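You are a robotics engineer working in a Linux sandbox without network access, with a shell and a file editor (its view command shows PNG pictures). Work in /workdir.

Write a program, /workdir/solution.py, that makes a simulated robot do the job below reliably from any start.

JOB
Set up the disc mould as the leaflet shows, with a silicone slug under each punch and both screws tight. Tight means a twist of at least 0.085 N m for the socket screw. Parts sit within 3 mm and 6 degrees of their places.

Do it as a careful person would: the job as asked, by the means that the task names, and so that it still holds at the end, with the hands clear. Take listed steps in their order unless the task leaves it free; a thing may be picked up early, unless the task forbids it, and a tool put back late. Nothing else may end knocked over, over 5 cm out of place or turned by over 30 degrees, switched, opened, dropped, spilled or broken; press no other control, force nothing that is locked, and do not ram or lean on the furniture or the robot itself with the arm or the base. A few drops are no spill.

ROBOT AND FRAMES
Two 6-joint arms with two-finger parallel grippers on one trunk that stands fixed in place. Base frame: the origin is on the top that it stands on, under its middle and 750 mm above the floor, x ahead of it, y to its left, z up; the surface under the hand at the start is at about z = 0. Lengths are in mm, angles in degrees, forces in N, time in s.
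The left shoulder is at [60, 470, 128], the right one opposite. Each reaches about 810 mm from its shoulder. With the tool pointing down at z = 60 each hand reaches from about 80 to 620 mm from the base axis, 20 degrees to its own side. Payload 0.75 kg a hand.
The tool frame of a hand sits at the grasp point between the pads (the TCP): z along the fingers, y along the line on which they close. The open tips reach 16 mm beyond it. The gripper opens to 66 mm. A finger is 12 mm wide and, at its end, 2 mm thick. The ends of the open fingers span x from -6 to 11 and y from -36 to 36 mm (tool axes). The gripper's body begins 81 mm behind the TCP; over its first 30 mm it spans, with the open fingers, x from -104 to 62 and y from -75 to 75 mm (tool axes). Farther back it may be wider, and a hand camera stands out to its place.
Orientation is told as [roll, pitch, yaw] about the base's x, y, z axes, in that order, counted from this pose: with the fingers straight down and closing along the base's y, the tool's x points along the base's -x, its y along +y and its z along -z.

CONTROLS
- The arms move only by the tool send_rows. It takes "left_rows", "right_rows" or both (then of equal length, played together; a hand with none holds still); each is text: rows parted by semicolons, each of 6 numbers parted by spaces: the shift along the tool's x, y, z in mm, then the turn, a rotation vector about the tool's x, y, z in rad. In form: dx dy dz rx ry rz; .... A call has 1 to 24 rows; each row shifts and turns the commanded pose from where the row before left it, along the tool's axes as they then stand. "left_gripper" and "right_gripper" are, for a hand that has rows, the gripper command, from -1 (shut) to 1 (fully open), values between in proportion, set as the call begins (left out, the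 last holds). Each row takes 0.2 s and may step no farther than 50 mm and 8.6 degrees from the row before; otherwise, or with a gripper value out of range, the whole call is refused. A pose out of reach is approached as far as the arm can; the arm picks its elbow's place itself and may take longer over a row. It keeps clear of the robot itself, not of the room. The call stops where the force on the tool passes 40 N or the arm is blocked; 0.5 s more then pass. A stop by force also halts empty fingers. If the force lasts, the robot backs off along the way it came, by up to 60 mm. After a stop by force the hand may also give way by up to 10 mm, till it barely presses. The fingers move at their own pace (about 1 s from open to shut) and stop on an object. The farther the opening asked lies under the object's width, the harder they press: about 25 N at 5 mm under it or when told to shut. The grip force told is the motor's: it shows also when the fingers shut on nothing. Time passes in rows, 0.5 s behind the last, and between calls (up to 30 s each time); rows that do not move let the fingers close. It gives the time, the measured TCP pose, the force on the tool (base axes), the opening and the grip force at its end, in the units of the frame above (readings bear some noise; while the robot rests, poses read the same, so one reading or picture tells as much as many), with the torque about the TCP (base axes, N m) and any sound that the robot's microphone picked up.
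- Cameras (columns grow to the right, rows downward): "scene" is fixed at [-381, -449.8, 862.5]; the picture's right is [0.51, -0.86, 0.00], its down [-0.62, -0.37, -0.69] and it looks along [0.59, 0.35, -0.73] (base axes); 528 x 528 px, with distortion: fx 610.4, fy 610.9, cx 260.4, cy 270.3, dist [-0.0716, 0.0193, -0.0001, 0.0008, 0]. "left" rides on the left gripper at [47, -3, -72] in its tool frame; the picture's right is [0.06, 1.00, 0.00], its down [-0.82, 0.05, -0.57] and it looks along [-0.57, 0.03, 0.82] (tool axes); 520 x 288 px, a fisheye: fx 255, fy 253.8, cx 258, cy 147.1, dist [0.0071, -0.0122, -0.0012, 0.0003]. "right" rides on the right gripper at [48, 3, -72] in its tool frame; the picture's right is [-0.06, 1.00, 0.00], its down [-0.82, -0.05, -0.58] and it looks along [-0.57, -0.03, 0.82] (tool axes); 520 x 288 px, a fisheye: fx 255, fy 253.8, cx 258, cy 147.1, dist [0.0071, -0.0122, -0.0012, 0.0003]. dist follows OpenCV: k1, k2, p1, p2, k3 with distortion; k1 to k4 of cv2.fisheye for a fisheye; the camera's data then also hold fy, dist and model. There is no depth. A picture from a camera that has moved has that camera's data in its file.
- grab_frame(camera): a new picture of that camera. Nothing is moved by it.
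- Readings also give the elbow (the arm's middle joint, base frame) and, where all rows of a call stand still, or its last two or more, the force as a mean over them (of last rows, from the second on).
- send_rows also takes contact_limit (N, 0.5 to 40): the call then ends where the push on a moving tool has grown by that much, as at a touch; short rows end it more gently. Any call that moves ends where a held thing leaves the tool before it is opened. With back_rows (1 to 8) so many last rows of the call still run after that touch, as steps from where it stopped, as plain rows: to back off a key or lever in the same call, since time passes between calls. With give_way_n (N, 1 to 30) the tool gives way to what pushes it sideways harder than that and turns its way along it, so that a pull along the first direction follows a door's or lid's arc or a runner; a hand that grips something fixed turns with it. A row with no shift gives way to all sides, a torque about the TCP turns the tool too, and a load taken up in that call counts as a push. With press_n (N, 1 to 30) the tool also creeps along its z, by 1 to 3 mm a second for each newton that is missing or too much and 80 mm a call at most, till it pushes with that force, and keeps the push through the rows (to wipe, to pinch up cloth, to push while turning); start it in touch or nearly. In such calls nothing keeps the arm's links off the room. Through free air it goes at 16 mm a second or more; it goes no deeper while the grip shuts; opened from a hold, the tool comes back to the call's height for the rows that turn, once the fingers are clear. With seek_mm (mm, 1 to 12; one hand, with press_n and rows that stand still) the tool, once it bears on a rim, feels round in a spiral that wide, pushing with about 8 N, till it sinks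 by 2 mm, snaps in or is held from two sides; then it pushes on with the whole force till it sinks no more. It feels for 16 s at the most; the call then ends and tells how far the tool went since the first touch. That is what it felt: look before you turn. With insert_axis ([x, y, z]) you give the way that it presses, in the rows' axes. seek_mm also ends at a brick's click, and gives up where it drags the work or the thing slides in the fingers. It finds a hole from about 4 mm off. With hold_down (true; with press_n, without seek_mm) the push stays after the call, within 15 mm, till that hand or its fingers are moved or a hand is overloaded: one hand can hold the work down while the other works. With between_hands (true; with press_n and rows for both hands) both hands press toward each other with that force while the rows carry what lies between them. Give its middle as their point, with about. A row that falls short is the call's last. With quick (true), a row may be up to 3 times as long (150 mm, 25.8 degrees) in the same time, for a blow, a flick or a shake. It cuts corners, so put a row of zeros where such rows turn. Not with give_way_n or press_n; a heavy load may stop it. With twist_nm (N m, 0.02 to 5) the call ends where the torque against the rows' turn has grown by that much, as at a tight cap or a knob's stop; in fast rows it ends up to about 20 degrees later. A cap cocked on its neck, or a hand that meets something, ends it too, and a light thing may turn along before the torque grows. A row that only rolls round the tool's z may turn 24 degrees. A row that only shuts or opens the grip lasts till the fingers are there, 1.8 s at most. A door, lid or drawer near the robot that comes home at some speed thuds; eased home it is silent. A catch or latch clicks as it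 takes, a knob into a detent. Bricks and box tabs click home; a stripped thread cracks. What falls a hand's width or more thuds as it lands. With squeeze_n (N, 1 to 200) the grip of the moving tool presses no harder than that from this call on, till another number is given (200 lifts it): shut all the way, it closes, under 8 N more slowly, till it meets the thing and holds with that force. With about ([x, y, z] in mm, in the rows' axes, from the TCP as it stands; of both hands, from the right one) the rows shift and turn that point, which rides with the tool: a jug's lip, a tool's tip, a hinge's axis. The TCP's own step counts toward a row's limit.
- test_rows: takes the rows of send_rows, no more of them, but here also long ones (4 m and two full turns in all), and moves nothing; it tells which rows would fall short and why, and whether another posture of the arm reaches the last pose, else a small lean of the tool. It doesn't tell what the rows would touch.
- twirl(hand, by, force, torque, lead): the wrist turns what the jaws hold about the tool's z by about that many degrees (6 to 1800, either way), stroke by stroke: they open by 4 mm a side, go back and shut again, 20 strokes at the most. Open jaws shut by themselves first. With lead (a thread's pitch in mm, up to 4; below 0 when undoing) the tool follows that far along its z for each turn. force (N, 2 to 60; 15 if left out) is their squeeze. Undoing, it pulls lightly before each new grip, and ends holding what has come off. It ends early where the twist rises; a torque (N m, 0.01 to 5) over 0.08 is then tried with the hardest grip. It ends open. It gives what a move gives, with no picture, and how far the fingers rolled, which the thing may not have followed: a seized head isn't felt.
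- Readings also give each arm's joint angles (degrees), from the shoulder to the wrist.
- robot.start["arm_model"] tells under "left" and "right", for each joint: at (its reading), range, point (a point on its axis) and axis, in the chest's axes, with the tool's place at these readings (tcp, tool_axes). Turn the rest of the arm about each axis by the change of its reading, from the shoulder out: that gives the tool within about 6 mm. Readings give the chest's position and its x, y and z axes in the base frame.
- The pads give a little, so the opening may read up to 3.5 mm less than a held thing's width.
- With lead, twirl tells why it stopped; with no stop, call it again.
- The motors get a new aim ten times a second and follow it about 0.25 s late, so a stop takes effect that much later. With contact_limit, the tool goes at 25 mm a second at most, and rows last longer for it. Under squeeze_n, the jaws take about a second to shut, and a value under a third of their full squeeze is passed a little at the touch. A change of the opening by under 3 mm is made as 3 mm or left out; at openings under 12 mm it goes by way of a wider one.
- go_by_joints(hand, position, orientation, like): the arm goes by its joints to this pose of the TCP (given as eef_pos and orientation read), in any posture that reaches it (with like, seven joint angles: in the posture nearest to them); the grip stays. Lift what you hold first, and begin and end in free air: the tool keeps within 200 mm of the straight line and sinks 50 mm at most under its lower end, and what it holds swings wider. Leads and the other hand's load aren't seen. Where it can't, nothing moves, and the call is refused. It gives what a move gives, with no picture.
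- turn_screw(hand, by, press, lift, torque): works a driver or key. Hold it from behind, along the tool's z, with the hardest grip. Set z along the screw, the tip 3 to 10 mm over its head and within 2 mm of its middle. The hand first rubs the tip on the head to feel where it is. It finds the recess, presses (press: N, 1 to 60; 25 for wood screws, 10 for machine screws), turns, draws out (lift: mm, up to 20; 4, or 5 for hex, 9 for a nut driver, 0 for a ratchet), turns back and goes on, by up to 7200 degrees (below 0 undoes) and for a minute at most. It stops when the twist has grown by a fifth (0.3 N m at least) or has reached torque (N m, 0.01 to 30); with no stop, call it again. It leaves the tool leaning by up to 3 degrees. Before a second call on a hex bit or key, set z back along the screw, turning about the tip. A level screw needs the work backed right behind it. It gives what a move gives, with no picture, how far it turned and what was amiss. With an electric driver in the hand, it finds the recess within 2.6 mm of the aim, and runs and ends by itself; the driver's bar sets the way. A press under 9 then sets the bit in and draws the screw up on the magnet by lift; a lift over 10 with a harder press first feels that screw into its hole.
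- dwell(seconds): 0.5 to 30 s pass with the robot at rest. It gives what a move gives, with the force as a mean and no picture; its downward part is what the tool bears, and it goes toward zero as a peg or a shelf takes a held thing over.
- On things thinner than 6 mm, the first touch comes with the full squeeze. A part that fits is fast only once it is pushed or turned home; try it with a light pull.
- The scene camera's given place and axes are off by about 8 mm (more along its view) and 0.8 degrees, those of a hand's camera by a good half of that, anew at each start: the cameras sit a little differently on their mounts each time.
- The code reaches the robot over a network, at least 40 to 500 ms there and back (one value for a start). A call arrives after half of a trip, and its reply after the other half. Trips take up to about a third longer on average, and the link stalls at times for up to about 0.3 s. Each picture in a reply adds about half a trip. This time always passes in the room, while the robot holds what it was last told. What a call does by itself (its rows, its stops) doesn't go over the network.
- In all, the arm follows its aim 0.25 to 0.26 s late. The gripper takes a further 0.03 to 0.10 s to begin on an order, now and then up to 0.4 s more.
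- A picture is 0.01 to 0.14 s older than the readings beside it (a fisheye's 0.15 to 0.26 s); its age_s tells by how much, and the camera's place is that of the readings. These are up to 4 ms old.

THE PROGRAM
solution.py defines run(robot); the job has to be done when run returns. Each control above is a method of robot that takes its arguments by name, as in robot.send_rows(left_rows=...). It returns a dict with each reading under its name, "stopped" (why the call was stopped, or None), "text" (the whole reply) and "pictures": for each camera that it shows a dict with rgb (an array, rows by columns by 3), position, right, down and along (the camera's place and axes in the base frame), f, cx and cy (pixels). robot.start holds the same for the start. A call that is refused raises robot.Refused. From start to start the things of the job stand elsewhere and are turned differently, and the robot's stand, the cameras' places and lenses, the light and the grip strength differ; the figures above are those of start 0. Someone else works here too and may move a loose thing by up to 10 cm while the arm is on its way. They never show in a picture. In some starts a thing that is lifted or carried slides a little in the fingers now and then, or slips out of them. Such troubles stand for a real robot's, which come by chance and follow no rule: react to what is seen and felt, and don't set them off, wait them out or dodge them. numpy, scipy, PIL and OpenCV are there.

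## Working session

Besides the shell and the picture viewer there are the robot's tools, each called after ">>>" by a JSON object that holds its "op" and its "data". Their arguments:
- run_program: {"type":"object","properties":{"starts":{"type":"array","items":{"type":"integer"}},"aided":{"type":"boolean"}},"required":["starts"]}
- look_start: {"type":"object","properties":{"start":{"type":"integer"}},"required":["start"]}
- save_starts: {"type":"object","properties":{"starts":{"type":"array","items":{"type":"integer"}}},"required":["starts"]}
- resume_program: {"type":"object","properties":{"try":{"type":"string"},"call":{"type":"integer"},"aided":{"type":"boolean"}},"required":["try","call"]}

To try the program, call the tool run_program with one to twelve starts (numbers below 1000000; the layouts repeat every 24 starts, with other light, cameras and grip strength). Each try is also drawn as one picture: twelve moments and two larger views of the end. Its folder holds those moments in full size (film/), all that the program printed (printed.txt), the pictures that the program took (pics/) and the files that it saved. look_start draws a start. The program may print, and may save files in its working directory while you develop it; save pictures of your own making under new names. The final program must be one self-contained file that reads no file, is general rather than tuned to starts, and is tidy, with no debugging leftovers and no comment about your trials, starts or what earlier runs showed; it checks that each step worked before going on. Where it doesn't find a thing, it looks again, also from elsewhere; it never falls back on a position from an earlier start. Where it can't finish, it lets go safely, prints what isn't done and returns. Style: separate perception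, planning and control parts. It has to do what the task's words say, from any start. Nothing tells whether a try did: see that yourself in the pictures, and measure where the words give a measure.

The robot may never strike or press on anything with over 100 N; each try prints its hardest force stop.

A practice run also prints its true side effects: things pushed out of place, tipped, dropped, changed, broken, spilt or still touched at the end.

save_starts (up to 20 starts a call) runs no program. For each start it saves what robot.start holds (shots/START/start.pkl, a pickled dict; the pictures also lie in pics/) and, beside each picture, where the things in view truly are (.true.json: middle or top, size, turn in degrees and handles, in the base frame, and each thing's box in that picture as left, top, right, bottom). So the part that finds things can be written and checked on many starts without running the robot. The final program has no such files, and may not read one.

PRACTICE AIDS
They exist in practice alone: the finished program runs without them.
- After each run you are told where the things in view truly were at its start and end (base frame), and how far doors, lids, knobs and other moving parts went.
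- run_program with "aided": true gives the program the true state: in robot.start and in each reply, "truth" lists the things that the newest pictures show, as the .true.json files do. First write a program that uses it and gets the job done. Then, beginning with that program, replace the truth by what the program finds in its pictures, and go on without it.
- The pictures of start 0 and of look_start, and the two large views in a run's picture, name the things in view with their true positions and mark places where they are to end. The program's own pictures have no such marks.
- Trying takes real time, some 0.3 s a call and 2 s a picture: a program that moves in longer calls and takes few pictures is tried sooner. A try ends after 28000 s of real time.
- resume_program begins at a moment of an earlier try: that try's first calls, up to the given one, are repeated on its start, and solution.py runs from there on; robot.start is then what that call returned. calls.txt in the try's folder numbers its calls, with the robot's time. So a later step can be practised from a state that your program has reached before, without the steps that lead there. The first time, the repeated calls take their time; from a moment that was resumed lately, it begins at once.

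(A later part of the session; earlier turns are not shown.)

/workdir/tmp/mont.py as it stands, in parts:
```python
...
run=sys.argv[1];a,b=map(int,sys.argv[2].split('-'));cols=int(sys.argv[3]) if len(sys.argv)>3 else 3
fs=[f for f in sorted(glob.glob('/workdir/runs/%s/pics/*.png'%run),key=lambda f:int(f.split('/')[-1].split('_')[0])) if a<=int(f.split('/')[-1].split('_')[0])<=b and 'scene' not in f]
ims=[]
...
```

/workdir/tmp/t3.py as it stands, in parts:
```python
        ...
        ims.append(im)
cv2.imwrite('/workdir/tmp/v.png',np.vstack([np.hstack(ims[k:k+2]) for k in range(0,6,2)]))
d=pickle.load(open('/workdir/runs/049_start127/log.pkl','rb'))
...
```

>>> {"op": "run_program", "data": {"starts": [148,149,150,151,152,153,154,155,156,157,158,159], "aided": false}}

```text
start 148: the program ran to its end; ended at 1529 s after 1155 calls; force stops 0; side effects: none; picture: runs/051_start148/film.png
truly, at the start (base frame, mm): mould bolster middle [190.0, -39.0, 14.0], turned -77.0 degrees; cavity insert middle [-5.0, 119.0, 20.0], turned -94.0 degrees; silicone slug middle [154.0, -258.0, 6.0], turned -85.0 degrees; brass punch middle [95.0, -199.0, 14.0], turned -80.0 degrees; cavity insert middle [61.0, 94.0, 20.0], turned -80.0 degrees; silicone slug middle [94.0, -247.0, 6.0], turned -107.0 degrees; brass punch middle [108.0, -292.0, 14.0], turned -63.0 degrees; cavity insert middle [-5.0, 166.0, 20.0], turned -90.0 degrees; silicone slug middle [204.0, -313.0, 6.0], turned -122.0 degrees; brass punch middle [125.0, -354.0, 14.0], turned -83.0 degrees; retainer plate middle [136.0, 227.0, 6.0], turned -96.0 degrees; press plate middle [238.0, 187.0, 6.0], turned -110.0 degrees; guide pillar middle [301.0, -296.0, 44.0], turned -87.0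 degrees; guide pillar middle [304.0, -345.0, 44.0], turned -87.0 degrees; stem thermometer middle [307.0, -403.0, 28.0], turned -87.0 degrees; socket screw middle [296.0, -206.0, 26.0], turned -87.0 degrees
truly, at the end (base frame, mm): mould bolster middle [190.0, -39.0, 14.0], turned -77.0 degrees; retainer plate middle [188.0, -27.0, 34.0], turned -77.0 degrees; press plate middle [188.0, -26.0, 74.0], turned -77.0 degrees; guide pillar middle [185.0, 43.0, 50.0], turned -74.0 degrees; guide pillar middle [191.0, -96.0, 50.0], turned -44.0 degrees; stem thermometer middle [210.0, -124.0, 34.0], turned 2.0 degrees; pin holder middle [301.0, -306.0, 13.0], turned -87.0 degrees; key rest middle [13.0, -220.0, 8.0], turned -61.0 degrees; hex key middle [3.0, -203.0, 19.0], turned -61.0 degrees; stock carton middle [547.0, 411.0, 50.0], turned -93.0 degrees; leaflet middle [465.0, 84.0, 133.0], turned -81.0 degrees
The mould is set up.

start 149: the program ran to its end; ended at 1567 s after 1200 calls; force stops 0; side effects: none; picture: runs/051_start149/film.png
truly, at the start (base frame, mm): mould bolster middle [213.0, -67.0, 14.0], turned -90.0 degrees; cavity insert middle [22.0, 91.0, 20.0], turned -124.0 degrees; silicone slug middle [145.0, -238.0, 6.0], turned -62.0 degrees; brass punch middle [103.0, -121.0, 14.0], turned -52.0 degrees; cavity insert middle [-11.0, 182.0, 20.0], turned -65.0 degrees; silicone slug middle [221.0, -193.0, 6.0], turned -94.0 degrees; brass punch middle [134.0, -293.0, 14.0], turned -110.0 degrees; cavity insert middle [52.0, 248.0, 20.0], turned -63.0 degrees; silicone slug middle [243.0, -278.0, 6.0], turned -123.0 degrees; brass punch middle [82.0, -339.0, 14.0], turned -85.0 degrees; retainer plate middle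 [160.0, 132.0, 6.0], turned -77.0 degrees; press plate middle [295.0, 213.0, 6.0], turned -67.0 degrees; guide pillar middle [295.0, -250.0, 44.0], turned -88.0 degrees; guide pillar middle [297.0, -300.0, 44.0], turned -88.0 degrees; stem thermometer middle [299.0, -358.0, 28.0], turned -88.0 degrees; socket screw middle [292.0, -160.0, 26.0], turned -88.0 degrees
truly, at the end (base frame, mm): mould bolster middle [213.0, -66.0, 14.0], turned -90.0 degrees; cavity insert middle [213.0, -18.0, 30.0], turned -142.0 degrees; cavity insert middle [213.0, -90.0, 30.0], turned -34.0 degrees; cavity insert middle [213.0, -55.0, 30.0], turned -49.0 degrees; retainer plate middle [213.0, -55.0, 34.0], turned -90.0 degrees; press plate middle [213.0, -55.0, 74.0], turned -91.0 degrees; guide pillar middle [226.0, 13.0, 50.0], turned -74.0 degrees; guide pillar middle [200.0, -123.0, 50.0], turned -46.0 degrees; stem thermometer middle [213.0, -154.0, 34.0], turned -43.0 degrees; pin holder middle [295.0, -260.0, 13.0], turned -88.0 degrees; stock carton middle [547.0, 411.0, 50.0], turned -93.0 degrees; leaflet middle [500.0, -109.0, 133.0], turned -80.0 degrees; key rest middle [4.0, -189.0, 8.0], turned -103.0 degrees; hex key middle [9.0, -170.0, 19.0], turned -103.0 degrees
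The mould is set up.

start 150: the program ran to its end; ended at 1546 s after 1110 calls; force stops 0; side effects: none; picture: runs/051_start150/film.png
truly, at the start (base frame, mm): mould bolster middle [151.0, -43.0, 14.0], turned -76.0 degrees; cavity insert middle [30.0, 108.0, 20.0], turned -91.0 degrees; silicone slug middle [338.0, -136.0, 6.0], turned -58.0 degrees; brass punch middle [59.0, -122.0, 14.0], turned -88.0 degrees; cavity insert middle [6.0, 183.0, 20.0], turned -85.0 degrees; silicone slug middle [144.0, -320.0, 6.0], turned -81.0 degrees; brass punch middle [35.0, -184.0, 14.0], turned -62.0 degrees; cavity insert middle [51.0, 257.0, 20.0], turned -87.0 degrees; silicone slug middle [98.0, -313.0, 6.0], turned -109.0 degrees; brass punch middle [249.0, -287.0, 14.0], turned -67.0 degrees; retainer plate middle [158.0, 181.0, 6.0], turned -71.0 degrees; press plate middle [287.0, 124.0, 6.0], turned -100.0 degrees; guide pillar middle [330.0, -286.0, 44.0], turned -91.0 degrees; guide pillar middle [329.0, -336.0, 44.0], turned -91.0 degrees; stem thermometer middle [327.0, -394.0, 28.0], turned -91.0 degrees; socket screw middle [332.0, -196.0, 26.0], turned -91.0 degrees
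truly, at the end (base frame, mm): mould bolster middle [151.0, -42.0, 14.0], turned -76.0 degrees; cavity insert middle [140.0, 4.0, 30.0], turned -93.0 degrees; cavity insert middle [157.0, -66.0, 30.0], turned -58.0 degrees; cavity insert middle [149.0, -30.0, 30.0], turned -71.0 degrees; retainer plate middle [149.0, -31.0, 34.0], turned -76.0 degrees; press plate middle [149.0, -31.0, 74.0], turned -76.0 degrees; guide pillar middle [145.0, 39.0, 50.0], turned -74.0 degrees; guide pillar middle [152.0, -100.0, 50.0], turned -70.0 degrees; stem thermometer middle [172.0, -128.0, 34.0], turned -2.0 degrees; socket screw middle [120.0, 32.0, 33.0], turned -70.0 degrees; pin holder middle [330.0, -296.0, 13.0], turned -91.0 degrees; key rest middle [29.0, -312.0, 8.0], turned -72.0 degrees; hex key middle [23.0, -293.0, 19.0], turned -72.0 degrees; stock carton middle [547.0, 411.0, 50.0], turned -93.0 degrees; leaflet middle [496.0, -67.0, 133.0], turned -97.0 degrees
The mould is set up.

start 151: the program ran to its end; ended at 4126 s after 2163 calls; force stops 0; side effects: none; picture: runs/051_start151/film.png
truly, at the start (base frame, mm): mould bolster middle [140.0, -82.0, 14.0], turned -120.0 degrees; cavity insert middle [14.0, 95.0, 20.0], turned -124.0 degrees; silicone slug middle [254.0, -186.0, 6.0], turned -66.0 degrees; brass punch middle [248.0, -231.0, 14.0], turned -86.0 degrees; cavity insert middle [46.0, 185.0, 20.0], turned -81.0 degrees; silicone slug middle [152.0, -228.0, 6.0], turned -79.0 degrees; brass punch middle [109.0, -250.0, 14.0], turned -119.0 degrees; cavity insert middle [38.0, 246.0, 20.0], turned -102.0 degrees; silicone slug middle [150.0, -273.0, 6.0], turned -85.0 degrees; brass punch middle [113.0, -343.0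, 14.0], turned -99.0 degrees; retainer plate middle [130.0, 151.0, 6.0], turned -104.0 degrees; press plate middle [233.0, 231.0, 6.0], turned -99.0 degrees; guide pillar middle [312.0, -306.0, 44.0], turned -88.0 degrees; guide pillar middle [314.0, -356.0, 44.0], turned -88.0 degrees; stem thermometer middle [316.0, -414.0, 28.0], turned -88.0 degrees; socket screw middle [308.0, -216.0, 26.0], turned -88.0 degrees
truly, at the end (base frame, mm): mould bolster middle [141.0, -80.0, 14.0], turned -120.0 degrees; cavity insert middle [165.0, -39.0, 30.0], turned -166.0 degrees; cavity insert middle [147.0, -71.0, 30.0], turned -109.0 degrees; cavity insert middle [129.0, -102.0, 30.0], turned -86.0 degrees; retainer plate middle [147.0, -71.0, 34.0], turned -120.0 degrees; press plate middle [146.0, -71.0, 74.0], turned -120.0 degrees; guide pillar middle [192.0, -18.0, 50.0], turned -103.0 degrees; guide pillar middle [101.0, -123.0, 50.0], turned -81.0 degrees; stem thermometer middle [97.0, -157.0, 34.0], turned -43.0 degrees; socket screw middle [169.0, -5.0, 33.0], turned -79.0 degrees; socket screw middle [124.0, -135.0, 33.0], turned -80.0 degrees; pin holder middle [312.0, -316.0, 13.0], turned -88.0 degrees; key rest middle [43.0, -282.0, 8.0], turned -80.0 degrees; hex key middle [39.0, -262.0, 19.0], turned -80.0 degrees; leaflet middle [442.0, 71.0, 133.0], turned -80.0 degrees
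The mould is set up.

start 152: the program ran to its end; ended at 2196 s after 1405 calls; force stops 0; side effects: none; picture: runs/051_start152/film.png
truly, at the start (base frame, mm): mould bolster middle [166.0, 29.0, 14.0], turned -88.0 degrees; cavity insert middle [72.0, 83.0, 20.0], turned -127.0 degrees; silicone slug middle [159.0, -158.0, 6.0], turned -95.0 degrees; brass punch middle [117.0, -122.0, 14.0], turned -71.0 degrees; cavity insert middle [67.0, 200.0, 20.0], turned -122.0 degrees; silicone slug middle [141.0, -219.0, 6.0], turned -97.0 degrees; brass punch middle [196.0, -113.0, 14.0], turned -75.0 degrees; cavity insert middle [59.0, 322.0, 20.0], turned -52.0 degrees; silicone slug middle [95.0, -170.0, 6.0], turned -93.0 degrees; brass punch middle [99.0, -269.0, 14.0], turned -71.0 degrees; retainer plate middle [135.0, 280.0, 6.0], turned -94.0 degrees; press plate middle [252.0, 267.0, 6.0], turned -92.0 degrees; guide pillar middle [297.0, -271.0, 44.0], turned -91.0 degrees; guide pillar middle [296.0, -321.0, 44.0], turned -91.0 degrees; stem thermometer middle [295.0, -379.0, 28.0], turned -91.0 degrees; socket screw middle [298.0, -181.0, 26.0], turned -91.0 degrees
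truly, at the end (base frame, mm): mould bolster middle [166.0, 30.0, 14.0], turned -87.0 degrees; cavity insert middle [167.0, 6.0, 30.0], turned -110.0 degrees; cavity insert middle [166.0, 41.0, 30.0], turned -105.0 degrees; cavity insert middle [164.0, 78.0, 30.0], turned -35.0 degrees; retainer plate middle [166.0, 42.0, 34.0], turned -87.0 degrees; press plate middle [165.0, 42.0, 74.0], turned -88.0 degrees; guide pillar middle [156.0, -27.0, 50.0], turned -58.0 degrees; guide pillar middle [175.0, 110.0, 50.0], turned -57.0 degrees; stem thermometer middle [171.0, -57.0, 34.0], turned -29.0 degrees; socket screw middle [150.0, 109.0, 33.0], turned -78.0 degrees; pin holder middle [297.0, -281.0, 13.0], turned -91.0 degrees; leaflet middle [469.0, 126.0, 133.0], turned -78.0 degrees; key rest middle [17.0, -166.0, 8.0], turned -104.0 degrees; hex key middle [22.0, -146.0, 19.0], turned -104.0 degrees
The mould is set up.

start 153: the program ran to its end; ended at 2164 s after 1480 calls; force stops 0; side effects: none; picture: runs/051_start153/film.png
truly, at the start (base frame, mm): mould bolster middle [165.0, -73.0, 14.0], turned -124.0 degrees; cavity insert middle [67.0, 128.0, 20.0], turned -96.0 degrees; silicone slug middle [301.0, -155.0, 6.0], turned -110.0 degrees; brass punch middle [151.0, -212.0, 14.0], turned -89.0 degrees; cavity insert middle [-4.0, 205.0, 20.0], turned -111.0 degrees; silicone slug middle [134.0, -317.0, 6.0], turned -121.0 degrees; brass punch middle [43.0, -307.0, 14.0], turned -78.0 degrees; cavity insert middle [49.0, 290.0, 20.0], turned -100.0 degrees; silicone slug middle [200.0, -240.0, 6.0], turned -98.0 degrees; brass punch middle [122.0, -262.0, 14.0], turned -101.0 degrees; retainer plate middle [151.0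, 209.0, 6.0], turned -107.0 degrees; press plate middle [259.0, 199.0, 6.0], turned -102.0 degrees; guide pillar middle [279.0, -335.0, 44.0], turned -87.0 degrees; guide pillar middle [282.0, -385.0, 44.0], turned -87.0 degrees; stem thermometer middle [285.0, -443.0, 28.0], turned -87.0 degrees; socket screw middle [274.0, -245.0, 26.0], turned -87.0 degrees
truly, at the end (base frame, mm): mould bolster middle [166.0, -70.0, 14.0], turned -124.0 degrees; retainer plate middle [174.0, -61.0, 34.0], turned -124.0 degrees; press plate middle [173.0, -61.0, 74.0], turned -124.0 degrees; guide pillar middle [222.0, -11.0, 50.0], turned -90.0 degrees; guide pillar middle [124.0, -109.0, 50.0], turned -61.0 degrees; stem thermometer middle [117.0, -142.0, 34.0], turned -30.0 degrees; socket screw middle [146.0, -124.0, 33.0], turned -81.0 degrees; pin holder middle [279.0, -345.0, 13.0], turned -87.0 degrees; key rest middle [14.0, -224.0, 8.0], turned -108.0 degrees; hex key middle [20.0, -205.0, 19.0], turned -108.0 degrees; stock carton middle [547.0, 411.0, 50.0], turned -93.0 degrees; leaflet middle [464.0, -36.0, 133.0], turned -84.0 degrees
The mould is set up.

start 154: the program ran to its end; ended at 1606 s after 1092 calls; force stops 0; side effects: none; picture: runs/051_start154/film.png
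truly, at the start (base frame, mm): mould bolster middle [165.0, -27.0, 14.0], turned -94.0 degrees; cavity insert middle [83.0, 37.0, 20.0], turned -94.0 degrees; silicone slug middle [108.0, -243.0, 6.0], turned -56.0 degrees; brass punch middle [77.0, -150.0, 14.0], turned -115.0 degrees; cavity insert middle [78.0, 195.0, 20.0], turned -130.0 degrees; silicone slug middle [214.0, -180.0, 6.0], turned -64.0 degrees; brass punch middle [162.0, -187.0, 14.0], turned -100.0 degrees; cavity insert middle [20.0, 269.0, 20.0], turned -74.0 degrees; silicone slug middle [195.0, -268.0, 6.0], turned -64.0 degrees; brass punch middle [1.0, -274.0, 14.0], turned -73.0 degrees; retainer plate middle [151.0, 174.0, 6.0], turned -85.0 degrees; press plate middle [271.0, 194.0, 6.0], turned -88.0 degrees; guide pillar middle [282.0, -322.0, 44.0], turned -88.0 degrees; guide pillar middle [284.0, -372.0, 44.0], turned -88.0 degrees; stem thermometer middle [286.0, -430.0, 28.0], turned -88.0 degrees; socket screw middle [279.0, -232.0, 26.0], turned -88.0 degrees
truly, at the end (base frame, mm): mould bolster middle [165.0, -27.0, 14.0], turned -94.0 degrees; retainer plate middle [166.0, -15.0, 34.0], turned -94.0 degrees; press plate middle [167.0, -15.0, 74.0], turned -94.0 degrees; guide pillar middle [183.0, 52.0, 50.0], turned -77.0 degrees; guide pillar middle [148.0, -82.0, 50.0], turned -33.0 degrees; stem thermometer middle [159.0, -114.0, 34.0], turned -17.0 degrees; pin holder middle [282.0, -332.0, 13.0], turned -88.0 degrees; key rest middle [59.0, -307.0, 8.0], turned -92.0 degrees; hex key middle [60.0, -287.0, 19.0], turned -92.0 degrees; stock carton middle [547.0, 411.0, 50.0], turned -93.0 degrees; leaflet middle [430.0, -54.0, 133.0], turned -92.0 degrees
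The mould is set up.

start 155: the program ran to its end; ended at 1700 s after 1264 calls; force stops 0; side effects: none; picture: runs/051_start155/film.png
truly, at the start (base frame, mm): mould bolster middle [202.0, -65.0, 14.0], turned -92.0 degrees; cavity insert middle [47.0, 83.0, 20.0], turned -129.0 degrees; silicone slug middle [120.0, -201.0, 6.0], turned -53.0 degrees; brass punch middle [105.0, -148.0, 14.0], turned -97.0 degrees; cavity insert middle [86.0, 200.0, 20.0], turned -91.0 degrees; silicone slug middle [197.0, -199.0, 6.0], turned -88.0 degrees; cavity insert middle [33.0, 212.0, 20.0], turned -72.0 degrees; silicone slug middle [158.0, -374.0, 6.0], turned -65.0 degrees; brass punch middle [241.0, -280.0, 14.0], turned -84.0 degrees; retainer plate middle [149.0, 133.0, 6.0], turned -94.0 degrees; press plate middle [277.0, 133.0, 6.0], turned -116.0 degrees; guide pillar middle [310.0, -247.0, 44.0], turned -80.0 degrees; guide pillar middle [318.0, -297.0, 44.0], turned -80.0 degrees; stem thermometer middle [328.0, -354.0, 28.0], turned -80.0 degrees; socket screw middle [295.0, -159.0, 26.0], turned -80.0 degrees; socket screw middle [302.0, -200.0, 26.0], turned -80.0 degrees
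truly, at the end (base frame, mm): mould bolster middle [202.0, -65.0, 14.0], turned -92.0 degrees; retainer plate middle [203.0, -53.0, 34.0], turned -91.0 degrees; press plate middle [203.0, -52.0, 74.0], turned -92.0 degrees; guide pillar middle [218.0, 15.0, 50.0], turned -67.0 degrees; guide pillar middle [187.0, -120.0, 50.0], turned -36.0 degrees; stem thermometer middle [200.0, -152.0, 34.0], turned -22.0 degrees; socket screw middle [192.0, 15.0, 33.0], turned -82.0 degrees; pin holder middle [311.0, -257.0, 13.0], turned -80.0 degrees; hex key middle [33.0, -308.0, 19.0], turned -117.0 degrees; key rest middle [24.0, -326.0, 8.0], turned -117.0 degrees; leaflet middle [497.0, -111.0, 133.0], turned -89.0 degrees
The mould is set up.

start 156: the program ran to its end; ended at 1446 s after 1150 calls; force stops 0; side effects: none; picture: runs/051_start156/film.png
truly, at the start (base frame, mm): mould bolster middle [138.0, -34.0, 14.0], turned -104.0 degrees; cavity insert middle [-60.0, 71.0, 20.0], turned -113.0 degrees; silicone slug middle [120.0, -169.0, 6.0], turned -79.0 degrees; brass punch middle [39.0, -102.0, 14.0], turned -74.0 degrees; cavity insert middle [2.0, 92.0, 20.0], turned -120.0 degrees; silicone slug middle [65.0, -262.0, 6.0], turned -74.0 degrees; brass punch middle [216.0, -216.0, 14.0], turned -82.0 degrees; cavity insert middle [-61.0, 254.0, 20.0], turned -91.0 degrees; silicone slug middle [230.0, -306.0, 6.0], turned -92.0 degrees; brass punch middle [43.0, -218.0, 14.0], turned -69.0 degrees; retainer plate middle [75.0, 256.0, 6.0], turned -89.0 degrees; press plate middle [185.0, 195.0, 6.0], turned -73.0 degrees; guide pillar middle [275.0, -145.0, 44.0], turned -95.0 degrees; guide pillar middle [271.0, -195.0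, 44.0], turned -95.0 degrees; stem thermometer middle [266.0, -253.0, 28.0], turned -95.0 degrees; socket screw middle [283.0, -55.0, 26.0], turned -95.0 degrees
truly, at the end (base frame, mm): mould bolster middle [139.0, -34.0, 14.0], turned -104.0 degrees; retainer plate middle [142.0, -22.0, 34.0], turned -103.0 degrees; press plate middle [142.0, -22.0, 74.0], turned -104.0 degrees; guide pillar middle [170.0, 41.0, 50.0], turned -74.0 degrees; guide pillar middle [113.0, -85.0, 50.0], turned -87.0 degrees; stem thermometer middle [117.0, -120.0, 34.0], turned -109.0 degrees; socket screw middle [138.0, -92.0, 33.0], turned -97.0 degrees; pin holder middle [274.0, -155.0, 13.0], turned -95.0 degrees; stock carton middle [497.0, 461.0, 50.0], turned -93.0 degrees; leaflet middle [450.0, -104.0, 133.0], turned -98.0 degrees; key rest middle [-35.0, -221.0, 8.0], turned -81.0 degrees; hex key middle [-39.0, -202.0, 19.0], turned -81.0 degrees
The mould is set up.

start 157: the program ran to its end; ended at 1737 s after 1134 calls; force stops 0; side effects: none; picture: runs/051_start157/film.png
truly, at the start (base frame, mm): mould bolster middle [150.0, -20.0, 14.0], turned -114.0 degrees; cavity insert middle [29.0, 109.0, 20.0], turned -67.0 degrees; silicone slug middle [293.0, -98.0, 6.0], turned -81.0 degrees; brass punch middle [44.0, -88.0, 14.0], turned -92.0 degrees; cavity insert middle [-12.0, 171.0, 20.0], turned -117.0 degrees; silicone slug middle [234.0, -234.0, 6.0], turned -95.0 degrees; brass punch middle [77.0, -255.0, 14.0], turned -93.0 degrees; cavity insert middle [115.0, 337.0, 20.0], turned -126.0 degrees; silicone slug middle [147.0, -164.0, 6.0], turned -111.0 degrees; brass punch middle [115.0, -302.0, 14.0], turned -68.0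 degrees; retainer plate middle [127.0, 214.0, 6.0], turned -101.0 degrees; press plate middle [224.0, 226.0, 6.0], turned -85.0 degrees; guide pillar middle [290.0, -267.0, 44.0], turned -94.0 degrees; guide pillar middle [286.0, -316.0, 44.0], turned -94.0 degrees; stem thermometer middle [281.0, -374.0, 28.0], turned -94.0 degrees; socket screw middle [296.0, -177.0, 26.0], turned -94.0 degrees
truly, at the end (base frame, mm): mould bolster middle [150.0, -20.0, 14.0], turned -114.0 degrees; cavity insert middle [155.0, -8.0, 30.0], turned -92.0 degrees; cavity insert middle [169.0, 24.0, 30.0], turned -135.0 degrees; retainer plate middle [155.0, -8.0, 34.0], turned -114.0 degrees; press plate middle [155.0, -8.0, 74.0], turned -114.0 degrees; guide pillar middle [194.0, 49.0, 50.0], turned -103.0 degrees; guide pillar middle [115.0, -65.0, 50.0], turned -73.0 degrees; stem thermometer middle [114.0, -100.0, 34.0], turned -74.0 degrees; socket screw middle [170.0, 59.0, 33.0], turned -137.0 degrees; pin holder middle [289.0, -277.0, 13.0], turned -94.0 degrees; key rest middle [12.0, -215.0, 8.0], turned -103.0 degrees; leaflet middle [454.0, 81.0, 133.0], turned -83.0 degrees; hex key middle [17.0, -195.0, 19.0], turned -103.0 degrees
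The mould is set up.

start 158: the program ran to its end; ended at 2154 s after 1395 calls; force stops 0; side effects: none; picture: runs/051_start158/film.png
truly, at the start (base frame, mm): mould bolster middle [178.0, -20.0, 14.0], turned -81.0 degrees; cavity insert middle [106.0, 121.0, 20.0], turned -57.0 degrees; silicone slug middle [203.0, -228.0, 6.0], turned -68.0 degrees; brass punch middle [8.0, -124.0, 14.0], turned -78.0 degrees; cavity insert middle [84.0, 184.0, 20.0], turned -72.0 degrees; silicone slug middle [128.0, -181.0, 6.0], turned -94.0 degrees; brass punch middle [185.0, -171.0, 14.0], turned -115.0 degrees; cavity insert middle [6.0, 279.0, 20.0], turned -99.0 degrees; silicone slug middle [120.0, -321.0, 6.0], turned -69.0 degrees; brass punch middle [142.0, -233.0, 14.0], turned -92.0 degrees; retainer plate middle [187.0, 195.0, 6.0], turned -82.0 degrees; press plate middle [313.0, 82.0, 6.0], turned -57.0 degrees; guide pillar middle [277.0, -214.0, 44.0], turned -96.0 degrees; guide pillar middle [272.0, -264.0, 44.0], turned -96.0 degrees; stem thermometer middle [266.0, -322.0, 28.0], turned -96.0 degrees; socket screw middle [286.0, -125.0, 26.0], turned -96.0 degrees
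truly, at the end (base frame, mm): mould bolster middle [178.0, -20.0, 14.0], turned -81.0 degrees; retainer plate middle [176.0, -8.0, 34.0], turned -81.0 degrees; press plate middle [177.0, -9.0, 74.0], turned -81.0 degrees; guide pillar middle [179.0, 61.0, 50.0], turned -69.0 degrees; guide pillar middle [174.0, -78.0, 50.0], turned -75.0 degrees; stem thermometer middle [192.0, -106.0, 34.0], turned -71.0 degrees; pin holder middle [276.0, -224.0, 13.0], turned -96.0 degrees; leaflet middle [495.0, -169.0, 133.0], turned -91.0 degrees; key rest middle [44.0, -228.0, 8.0], turned -109.0 degrees; hex key middle [51.0, -209.0, 19.0], turned -109.0 degrees; stock carton middle [547.0, 411.0, 50.0], turned -93.0 degrees
The mould is set up.

start 159: the program ran to its end; ended at 2005 s after 1393 calls; force stops 0; side effects: none; picture: runs/051_start159/film.png
truly, at the start (base frame, mm): mould bolster middle [111.0, -19.0, 14.0], turned -92.0 degrees; cavity insert middle [4.0, 131.0, 20.0], turned -103.0 degrees; silicone slug middle [162.0, -186.0, 6.0], turned -66.0 degrees; brass punch middle [-3.0, -159.0, 14.0], turned -87.0 degrees; cavity insert middle [31.0, 220.0, 20.0], turned -61.0 degrees; silicone slug middle [122.0, -243.0, 6.0], turned -107.0 degrees; brass punch middle [74.0, -215.0, 14.0], turned -84.0 degrees; cavity insert middle [-56.0, 181.0, 20.0], turned -124.0 degrees; silicone slug middle [64.0, -294.0, 6.0], turned -98.0 degrees; brass punch middle [109.0, -340.0, 14.0], turned -72.0 degrees; retainer plate middle [152.0, 207.0, 6.0], turned -101.0 degrees; press plate middle [250.0, 226.0, 6.0], turned -91.0 degrees; guide pillar middle [227.0, -220.0, 44.0], turned -84.0 degrees; guide pillar middle [233.0, -269.0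, 44.0], turned -84.0 degrees; stem thermometer middle [239.0, -327.0, 28.0], turned -84.0 degrees; socket screw middle [218.0, -130.0, 26.0], turned -84.0 degrees
truly, at the end (base frame, mm): mould bolster middle [111.0, -18.0, 14.0], turned -92.0 degrees; retainer plate middle [111.0, -7.0, 34.0], turned -93.0 degrees; press plate middle [111.0, -7.0, 74.0], turned -92.0 degrees; guide pillar middle [127.0, 61.0, 50.0], turned -74.0 degrees; guide pillar middle [96.0, -73.0, 50.0], turned -55.0 degrees; stem thermometer middle [108.0, -105.0, 34.0], turned -117.0 degrees; socket screw middle [122.0, -74.0, 33.0], turned -79.0 degrees; pin holder middle [229.0, -230.0, 13.0], turned -84.0 degrees; stock carton middle [497.0, 461.0, 50.0], turned -93.0 degrees; key rest middle [-5.0, -294.0, 8.0], turned -65.0 degrees; hex key middle [-13.0, -276.0, 19.0], turned -65.0 degrees; leaflet middle [440.0, 47.0, 133.0], turned -93.0 degrees
The mould is set up.
```

```bash
cd /workdir; ls runs/051_start151 runs/051_start151/film; cat runs/051_start1*/printed.txt | sort | uniq -c; head -5 runs/051_start151/calls.txt | cut -c1-250; for s in 148 149 150 151 152 153 154 155 156 157 158 159; do echo $s $(grep -c -i -E "thud|left the tool|slip" runs/051_start$s/calls.txt); done
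```

```text
runs/051_start151:
calls.txt
film
film.png
pics
printed.txt
solution.py

runs/051_start151/film:
00_0s.png
01_51s.png
02_191s.png
03_323s.png
04_510s.png
05_1059s.png
06_1323s.png
07_1811s.png
08_2253s.png
09_2779s.png
10_3789s.png
11_4126s.png
     12 The mould is set up.
1 0.9 s go_by_joints
2 3.6 s send_rows
3 4.8 s go_by_joints
4 7.5 s send_rows
5 8.6 s go_by_joints
148 0
149 0
150 0
151 0
152 0
153 0
154 0
155 0
156 0
157 0
158 0
159 0
```

View /workdir/runs/051_start151/film.png

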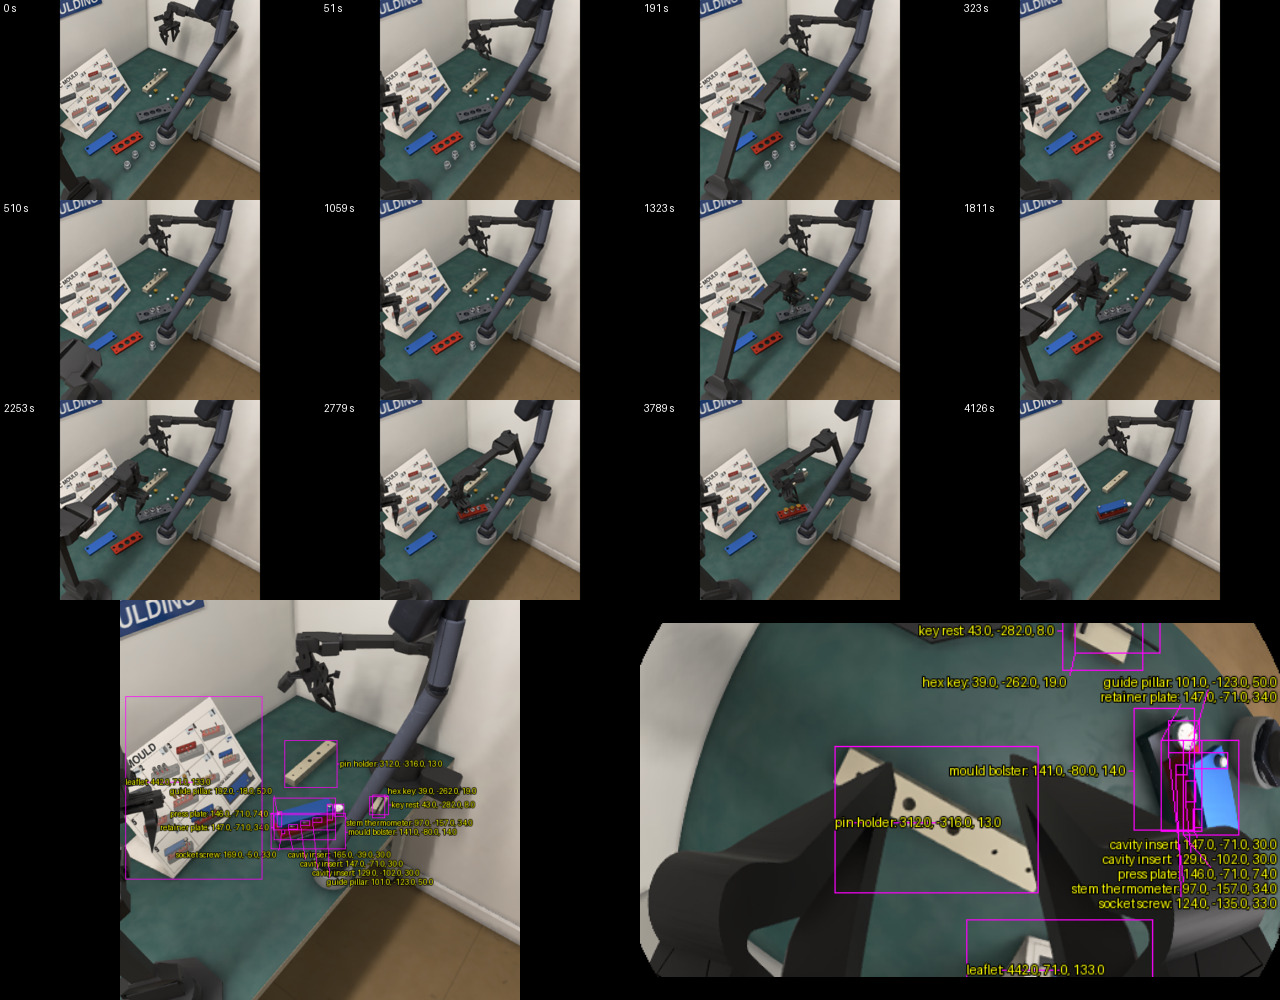

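```bash
cd /workdir; R=runs/051_start151; ls $R/pics | head -5; ls $R/pics | wc -l; awk '$2>=330 && $2<=2400 && $4=="grab_frame"{printf "%s:%d ",$1,$2}' $R/calls.txt | fold -w 200; cat $R/pics/$(ls $R/pics | grep json | sed -n 50p) | head -c 600
```

```text
000_left.json
000_left.png
000_right.json
000_right.png
000_scene.json
812
154:335 156:337 165:349 168:355 170:358 190:382 193:385 196:389 199:393 202:398 210:415 213:419 216:423 219:427 222:432 225:435 228:439 231:443 234:459 237:464 240:470 244:479 248:517 251:522 254:528 
258:536 263:567 266:571 269:575 272:579 275:583 278:587 281:590 284:594 287:609 290:614 293:620 297:629 303:671 305:673 314:685 317:690 319:692 337:713 340:717 343:721 346:724 349:730 357:746 360:750 
363:754 366:759 369:764 372:767 375:771 378:775 381:791 384:796 387:802 391:811 395:851 398:856 401:862 405:871 410:911 413:915 416:919 419:923 422:927 425:930 428:934 431:938 434:952 437:957 440:963 
444:972 447:1004 450:1009 453:1014 457:1023 462:1062 465:1066 468:1070 471:1074 474:1079 477:1082 480:1086 483:1102 486:1107 489:1112 493:1121 497:1156 500:1161 503:1167 507:1175 511:1199 513:1201 522
:1213 525:1220 527:1222 538:1235 548:1247 559:1260 570:1273 580:1285 589:1295 599:1307 609:1319 618:1330 629:1343 638:1354 647:1364 670:1399 673:1403 676:1407 679:1413 687:1429 690:1433 693:1437 696:1
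441 699:1445 702:1449 705:1453 708:1457 713:1478 716:1482 719:1488 723:1497 727:1536 730:1540 733:1544 736:1548 739:1552 742:1556 745:1560 748:1563 751:1578 754:1583 757:1589 761:1598 767:1640 769:164
2 778:1654 781:1659 783:1661 802:1684 805:1688 808:1691 811:1695 814:1700 818:1710 820:1712 828:1723 831:1728 833:1731 854:1758 857:1762 860:1766 863:1769 866:1775 874:1791 877:1795 880:1799 883:1803 
886:1808 889:1811 892:1815 895:1819 898:1836 901:1841 904:1846 908:1855 911:1889 914:1893 917:1899 921:1908 927:1945 930:1949 933:1953 936:1957 939:1961 942:1965 945:1968 948:1972 953:1992 956:1997 95
9:2004 962:2008 966:2048 969:2052 972:2056 975:2060 978:2065 981:2069 984:2073 987:2088 990:2093 993:2099 997:2107 1001:2148 1004:2153 1007:2159 1011:2168 1016:2209 1019:2212 1022:2216 1025:2222 1030:
2233 1033:2236 1036:2240 1039:2244 1042:2249 1045:2253 1048:2257 1051:2260 1056:2283 1059:2287 1062:2294 1066:2302 1070:2341 1073:2345 1076:2349 1079:2353 1082:2357 1085:2361 1088:2365 1091:2369 1094:
2382 1097:2387 1100:2393 {"position": [-197.7, 135.4, 194.4], "right": [0.0093, 0.9984, 0.0561], "down": [0.8176, -0.04, 0.5744], "along": [0.5757, 0.0405, -0.8166], "f": 255.0, "cx": 258.0, "cy": 147.1, "fy": 253.8, "dist": [0.0071, -0.0122, -0.0012, 0.0003], "model": "fisheye", "age_s": 0.251}
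```

```bash
cd /workdir; cat > tmp/sheet.py <<'E'
# sheet.py RUN n1,n2,... [cols] : contact sheet of the program's pictures by call number
import sys,glob,cv2,numpy as np
R='/workdir/runs/'+sys.argv[1];calls=[l.split() for l in open(R+'/calls.txt')];G=[int(c[0]) for c in calls if c[3]=='grab_frame']
F=sorted(glob.glob(R+'/pics/*.png'),key=lambda f:int(f.split('/')[-1].split('_')[0]));F=[f for f in F if not f.split('/')[-1].startswith('000')]
cols=int(sys.argv[3]) if len(sys.argv)>3 else 3;I=[]
for n in map(int,sys.argv[2].split(',')):
    f=F[G.index(n)];im=cv2.imread(f);cv2.putText(im,'%d %s'%(n,f.split('_')[-1][:-4]),(5,20),0,0.6,(0,255,255),2);I.append(im)
while len(I)%cols: I.append(I[0]*0)
cv2.imwrite('/workdir/tmp/v.png',np.vstack([np.hstack(I[k:k+cols]) for k in range(0,len(I),cols)]));print(len(F),len(G))
E
python tmp/sheet.py 051_start151 168,193,234,240,251,303,305,319,340,511,527,559,670,767,783 3
```

```text
403 403
```

View /workdir/tmp/v.png

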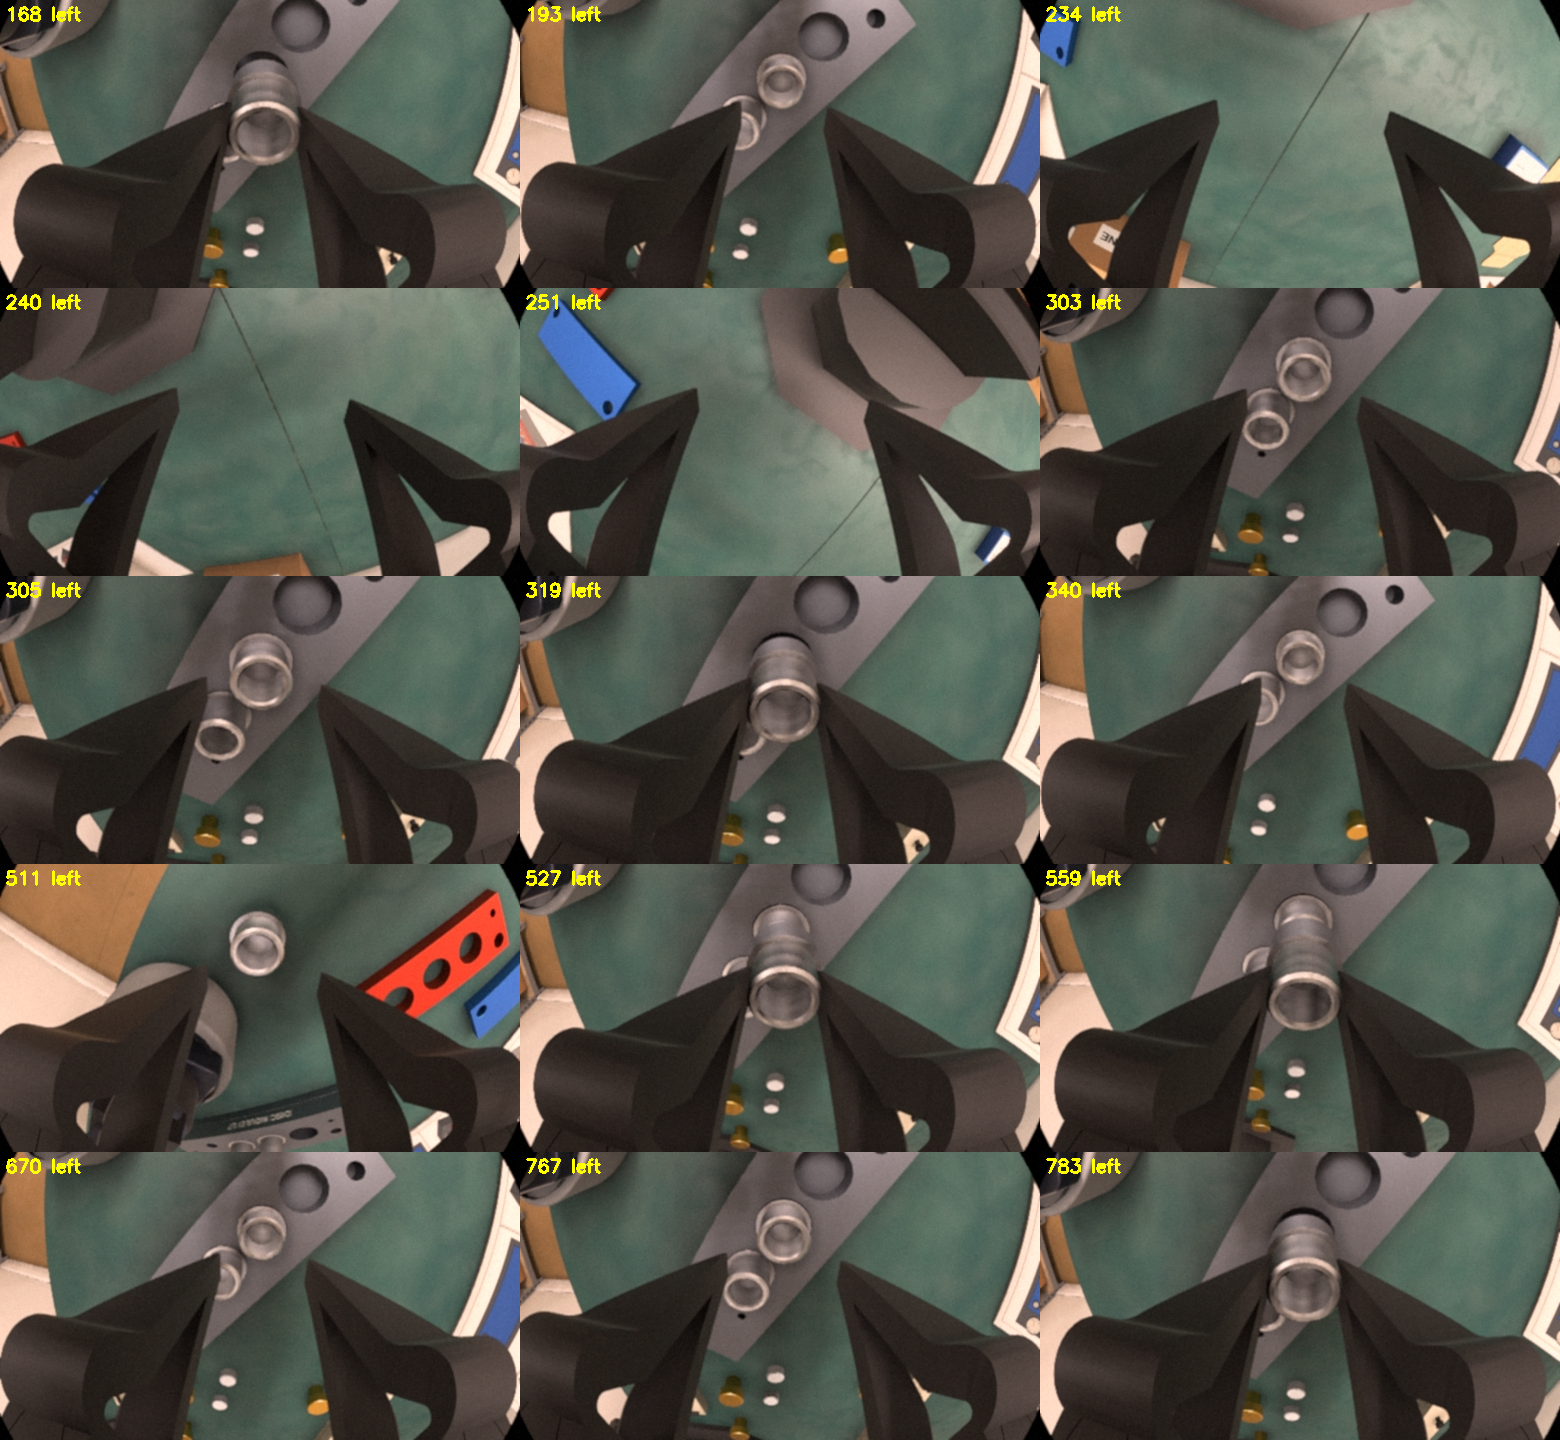

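```bash
cd /workdir; cat dev/e20.py; cat src/20_picture.py | sed -n 60,201p
```

```text
RESUME=None
def checkpoint(job,step,trouble):
    robot=job.hands.of['left'].robot;k=leaflet_steps().index(step);robot.tag='%d %s'%(k,step)
    if not trouble and k not in SAVED:
        SAVED.add(k);save_state(job,robot,'state%d.pkl'%k);open('steps.txt','a').write('%d %s call %d\n'%(k,step,robot.n))
        if k==1: note('cal',[job.bench.calibration.errors[h][:8] for h in SIDES]);note([(t.shape.name[:4],t.place[:2].round().tolist()) for t in job.bench.things()])
        if k%4==1: finish(job,robot)
    if trouble: print(k,str(trouble)[:44])
SAVED=set()
def finish(job,robot): dump(robot,cal=(job.bench.calibration.errors,job.bench.calibration.mounts),B=job.bench.mould and job.bench.mould.pose)
def run(robot):
    import traceback
    robot=Spy(robot);job=Job(robot)
    try:
        if RESUME:
            job=load_state(robot,'/workdir/runs/%s/state%d.pkl'%RESUME)
        prepare(job,robot)
        try: job.work()
        except Trouble as e: note('END',e);print('END',robot.tag,str(e)[:60])
        job.stand_down();print('open',len(job.open_steps))
    except Exception: note(traceback.format_exc());print('CRASH',robot.tag)
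    finally: finish(job,robot)
def prepare(job,robot): pass
    def edges_across(self, pixels, normals, reach, keep=3):
        """Offsets along the normals, and strengths (0 to 1), of the strongest edges near each pixel."""
        offsets = np.arange(-np.ceil(reach) - 1, np.ceil(reach) + 1.01, 0.5)
        tangents = normals[:, ::-1] * (1, -1)
        profile = np.mean([self.sample((pixels + side * tangents)[:, None] + offsets[:, None] * normals[:, None])
                           for side in (-1, 0, 1)], axis=0)
        slope = norm(profile[:, 2:] - profile[:, :-2], axis=2)
        before, here, after = slope[:, :-2], slope[:, 1:-1], slope[:, 2:]
        peaks = np.where((here > before) & (here >= after), here, 0)
        within = np.clip(0.5 * (before - after) / np.minimum(before - 2 * here + after, -1e-6), -0.5, 0.5)
        best = np.argsort(-peaks, axis=1)[:, :keep]
        strength = np.take_along_axis(peaks, best, 1) ** 2
        return offsets[2:-2][best] + 0.5 * np.take_along_axis(within, best, 1), strength / (strength + 7.0 ** 2)


@dataclass
class Fit:
    """A part's pose, how well its edges match and what share of them is seen.

    The information is that of a small step in the part's own frame.
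    """
    pose: np.ndarray
    score: float = 0.0
    seen: float = 0.0
    information: np.ndarray = field(default_factory=lambda: np.zeros((6, 6)))
    points: int = 0

    @property
    def support(self):
        """How many more edge points match than would by chance."""
        return self.points * (self.score - 0.45)


def spread(shift, degrees):
    """The covariance of a small step, from standard deviations."""
    return np.diag(np.r_[np.broadcast_to(shift, 3), np.radians(np.broadcast_to(degrees, 3))] ** 2)


def adjoint(a_b):
    """Maps a small step in frame b to the same motion as a step in frame a."""
    rotation = a_b[:3, :3]
    return np.block([[rotation, np.cross(a_b[:3, 3], rotation.T).T], [np.zeros((3, 3)), rotation]])


def spread_in(a_b, covariance):
    """A covariance given in frame b, seen in frame a."""
    return adjoint(a_b) @ covariance @ adjoint(a_b).T


def pixels_and_normals(picture, camera_part, points, tangents):
    pixels = picture.project(carry(camera_part, points))
    along = picture.project(carry(camera_part, points + 0.1 * tangents)) - pixels
    return pixels, along[:, ::-1] * (1, -1) / (norm(along, axis=1, keepdims=True) + 1e-12)


def visible_edges(picture, shape, camera_part, blockers):
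    """The shape's edge points that the picture shows, their pixels and normals, and their share of all its edges."""
    points, tangents = shape.edges(inv(camera_part)[:3, 3])
    pixels, normals = pixels_and_normals(picture, camera_part, points, tangents)
    seen = picture.shows(pixels) & ~hidden_by(blockers, carry(camera_part, points), np.zeros(3))
    return points[seen], pixels[seen], normals[seen], seen.sum() / max(len(seen), 1)


COARSE = (7.0, 5.0, 3.5, 2.2, 1.4, 1.0, 0.8)
FINE = (3.0, 2.0, 1.3, 0.9, 0.8)


@dataclass
class View:
    """A picture with its camera's pose in some frame. Blockers are things in the camera's frame that hide edges."""
    picture: Picture
    camera: np.ndarray
    blockers: list


class Edges:
    """The edges that a view shows within about a width, in pixels, of those of a shape at a pose."""

    NUDGES = np.array([0.01] * 3 + [1e-4] * 3)

    def __init__(self, view, shape, at, width):
        self.picture, self.frame, self.width = view.picture, inv(view.camera), width
        edges = visible_edges(self.picture, shape, self.frame @ at, view.blockers)
        self.points, self.pixels, self.normals, self.seen = edges
        self.usable = len(self.points) >= 10
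        if self.usable:
            self.offsets, self.strength = self.picture.edges_across(self.pixels, self.normals, max(3.0, 2 * width))
            self.slopes = np.stack([self.slide(at @ step_pose(step)) for step in np.diag(self.NUDGES)], 1) / self.NUDGES

    def slide(self, at):
        return ((self.picture.project(carry(self.frame @ at, self.points)) - self.pixels) * self.normals).sum(1)

    def pull(self, at):
        """The information and the pull that these edges have on a step from this pose."""
        misses = self.offsets - self.slide(at)[:, None]
        weights = self.strength * np.exp(-0.5 * (misses / self.width) ** 2)
        weights /= (weights.sum(1, keepdims=True) + 0.15) * (1.5 * self.width) ** 2
        return self.slopes.T @ (self.slopes * weights.sum(1)[:, None]), self.slopes.T @ (weights * misses).sum(1)

    def matches(self, at):
        return (self.strength * np.exp(-0.5 * (self.offsets - self.slide(at)[:, None]) ** 2)).max(1)


def fit_views(views, shape, guess, covariance, widths=FINE, start=None):
    """Moves a shape from its guessed pose until its edges lie on those of the views, searching ever more narrowly.

    The covariance tells how far the guess may be off.
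    """
    current, prior = guess if start is None else start, inv(covariance)
    for width in widths:
        found = [edges for edges in (Edges(view, shape, current, width) for view in views) if edges.usable]
        if not found:
            return Fit(current)
        for _ in range(3):
            information, pull = map(sum, zip(*(edges.pull(current) for edges in found)))
            pull = pull - prior @ step_of(inv(guess) @ current)
            current = current @ step_pose(np.linalg.solve(information + prior, pull))
    matches = np.hstack([edges.matches(current) for edges in found])
    return Fit(current, matches.mean(), sum(edges.seen for edges in found), information, len(matches))


def fit_shape(picture, shape, guess, covariance, widths=FINE, blockers=(), start=None):
    """A fit to one picture, in its camera's frame."""
    return fit_views([View(picture, pose(), blockers)], shape, guess, covariance, widths, start)


def fit_around(picture, shape, guess, covariance, offsets, widths=FINE, blockers=()):
    """The best fit among those that start from these offsets of the guess, given in the part's frame."""
    fits = [fit_shape(picture, shape, guess, covariance, widths, blockers, guess @ offset) for offset in offsets]
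    return max(fits, key=lambda fit: fit.score * min(fit.seen, 0.5))


def star(radius, count=6):
    """No shift, and shifts of this length in all level directions."""
    return [pose()] + [pose(shift) for shift in ring(0, 0, 0, radius, count)[0]]


def fit_resting(picture, camera, thing, covariance, offsets, widths, blockers, shape=None):
    """Fits a thing of the base frame. Covariance and offsets are given in level axes at its middle."""
    level = inv(thing.pose) @ pose(thing.middle)
    return fit_around(picture, shape or thing.shape, inv(camera) @ thing.pose, spread_in(level, covariance),
                      [level @ offset @ inv(level) for offset in offsets], widths, blockers)
```

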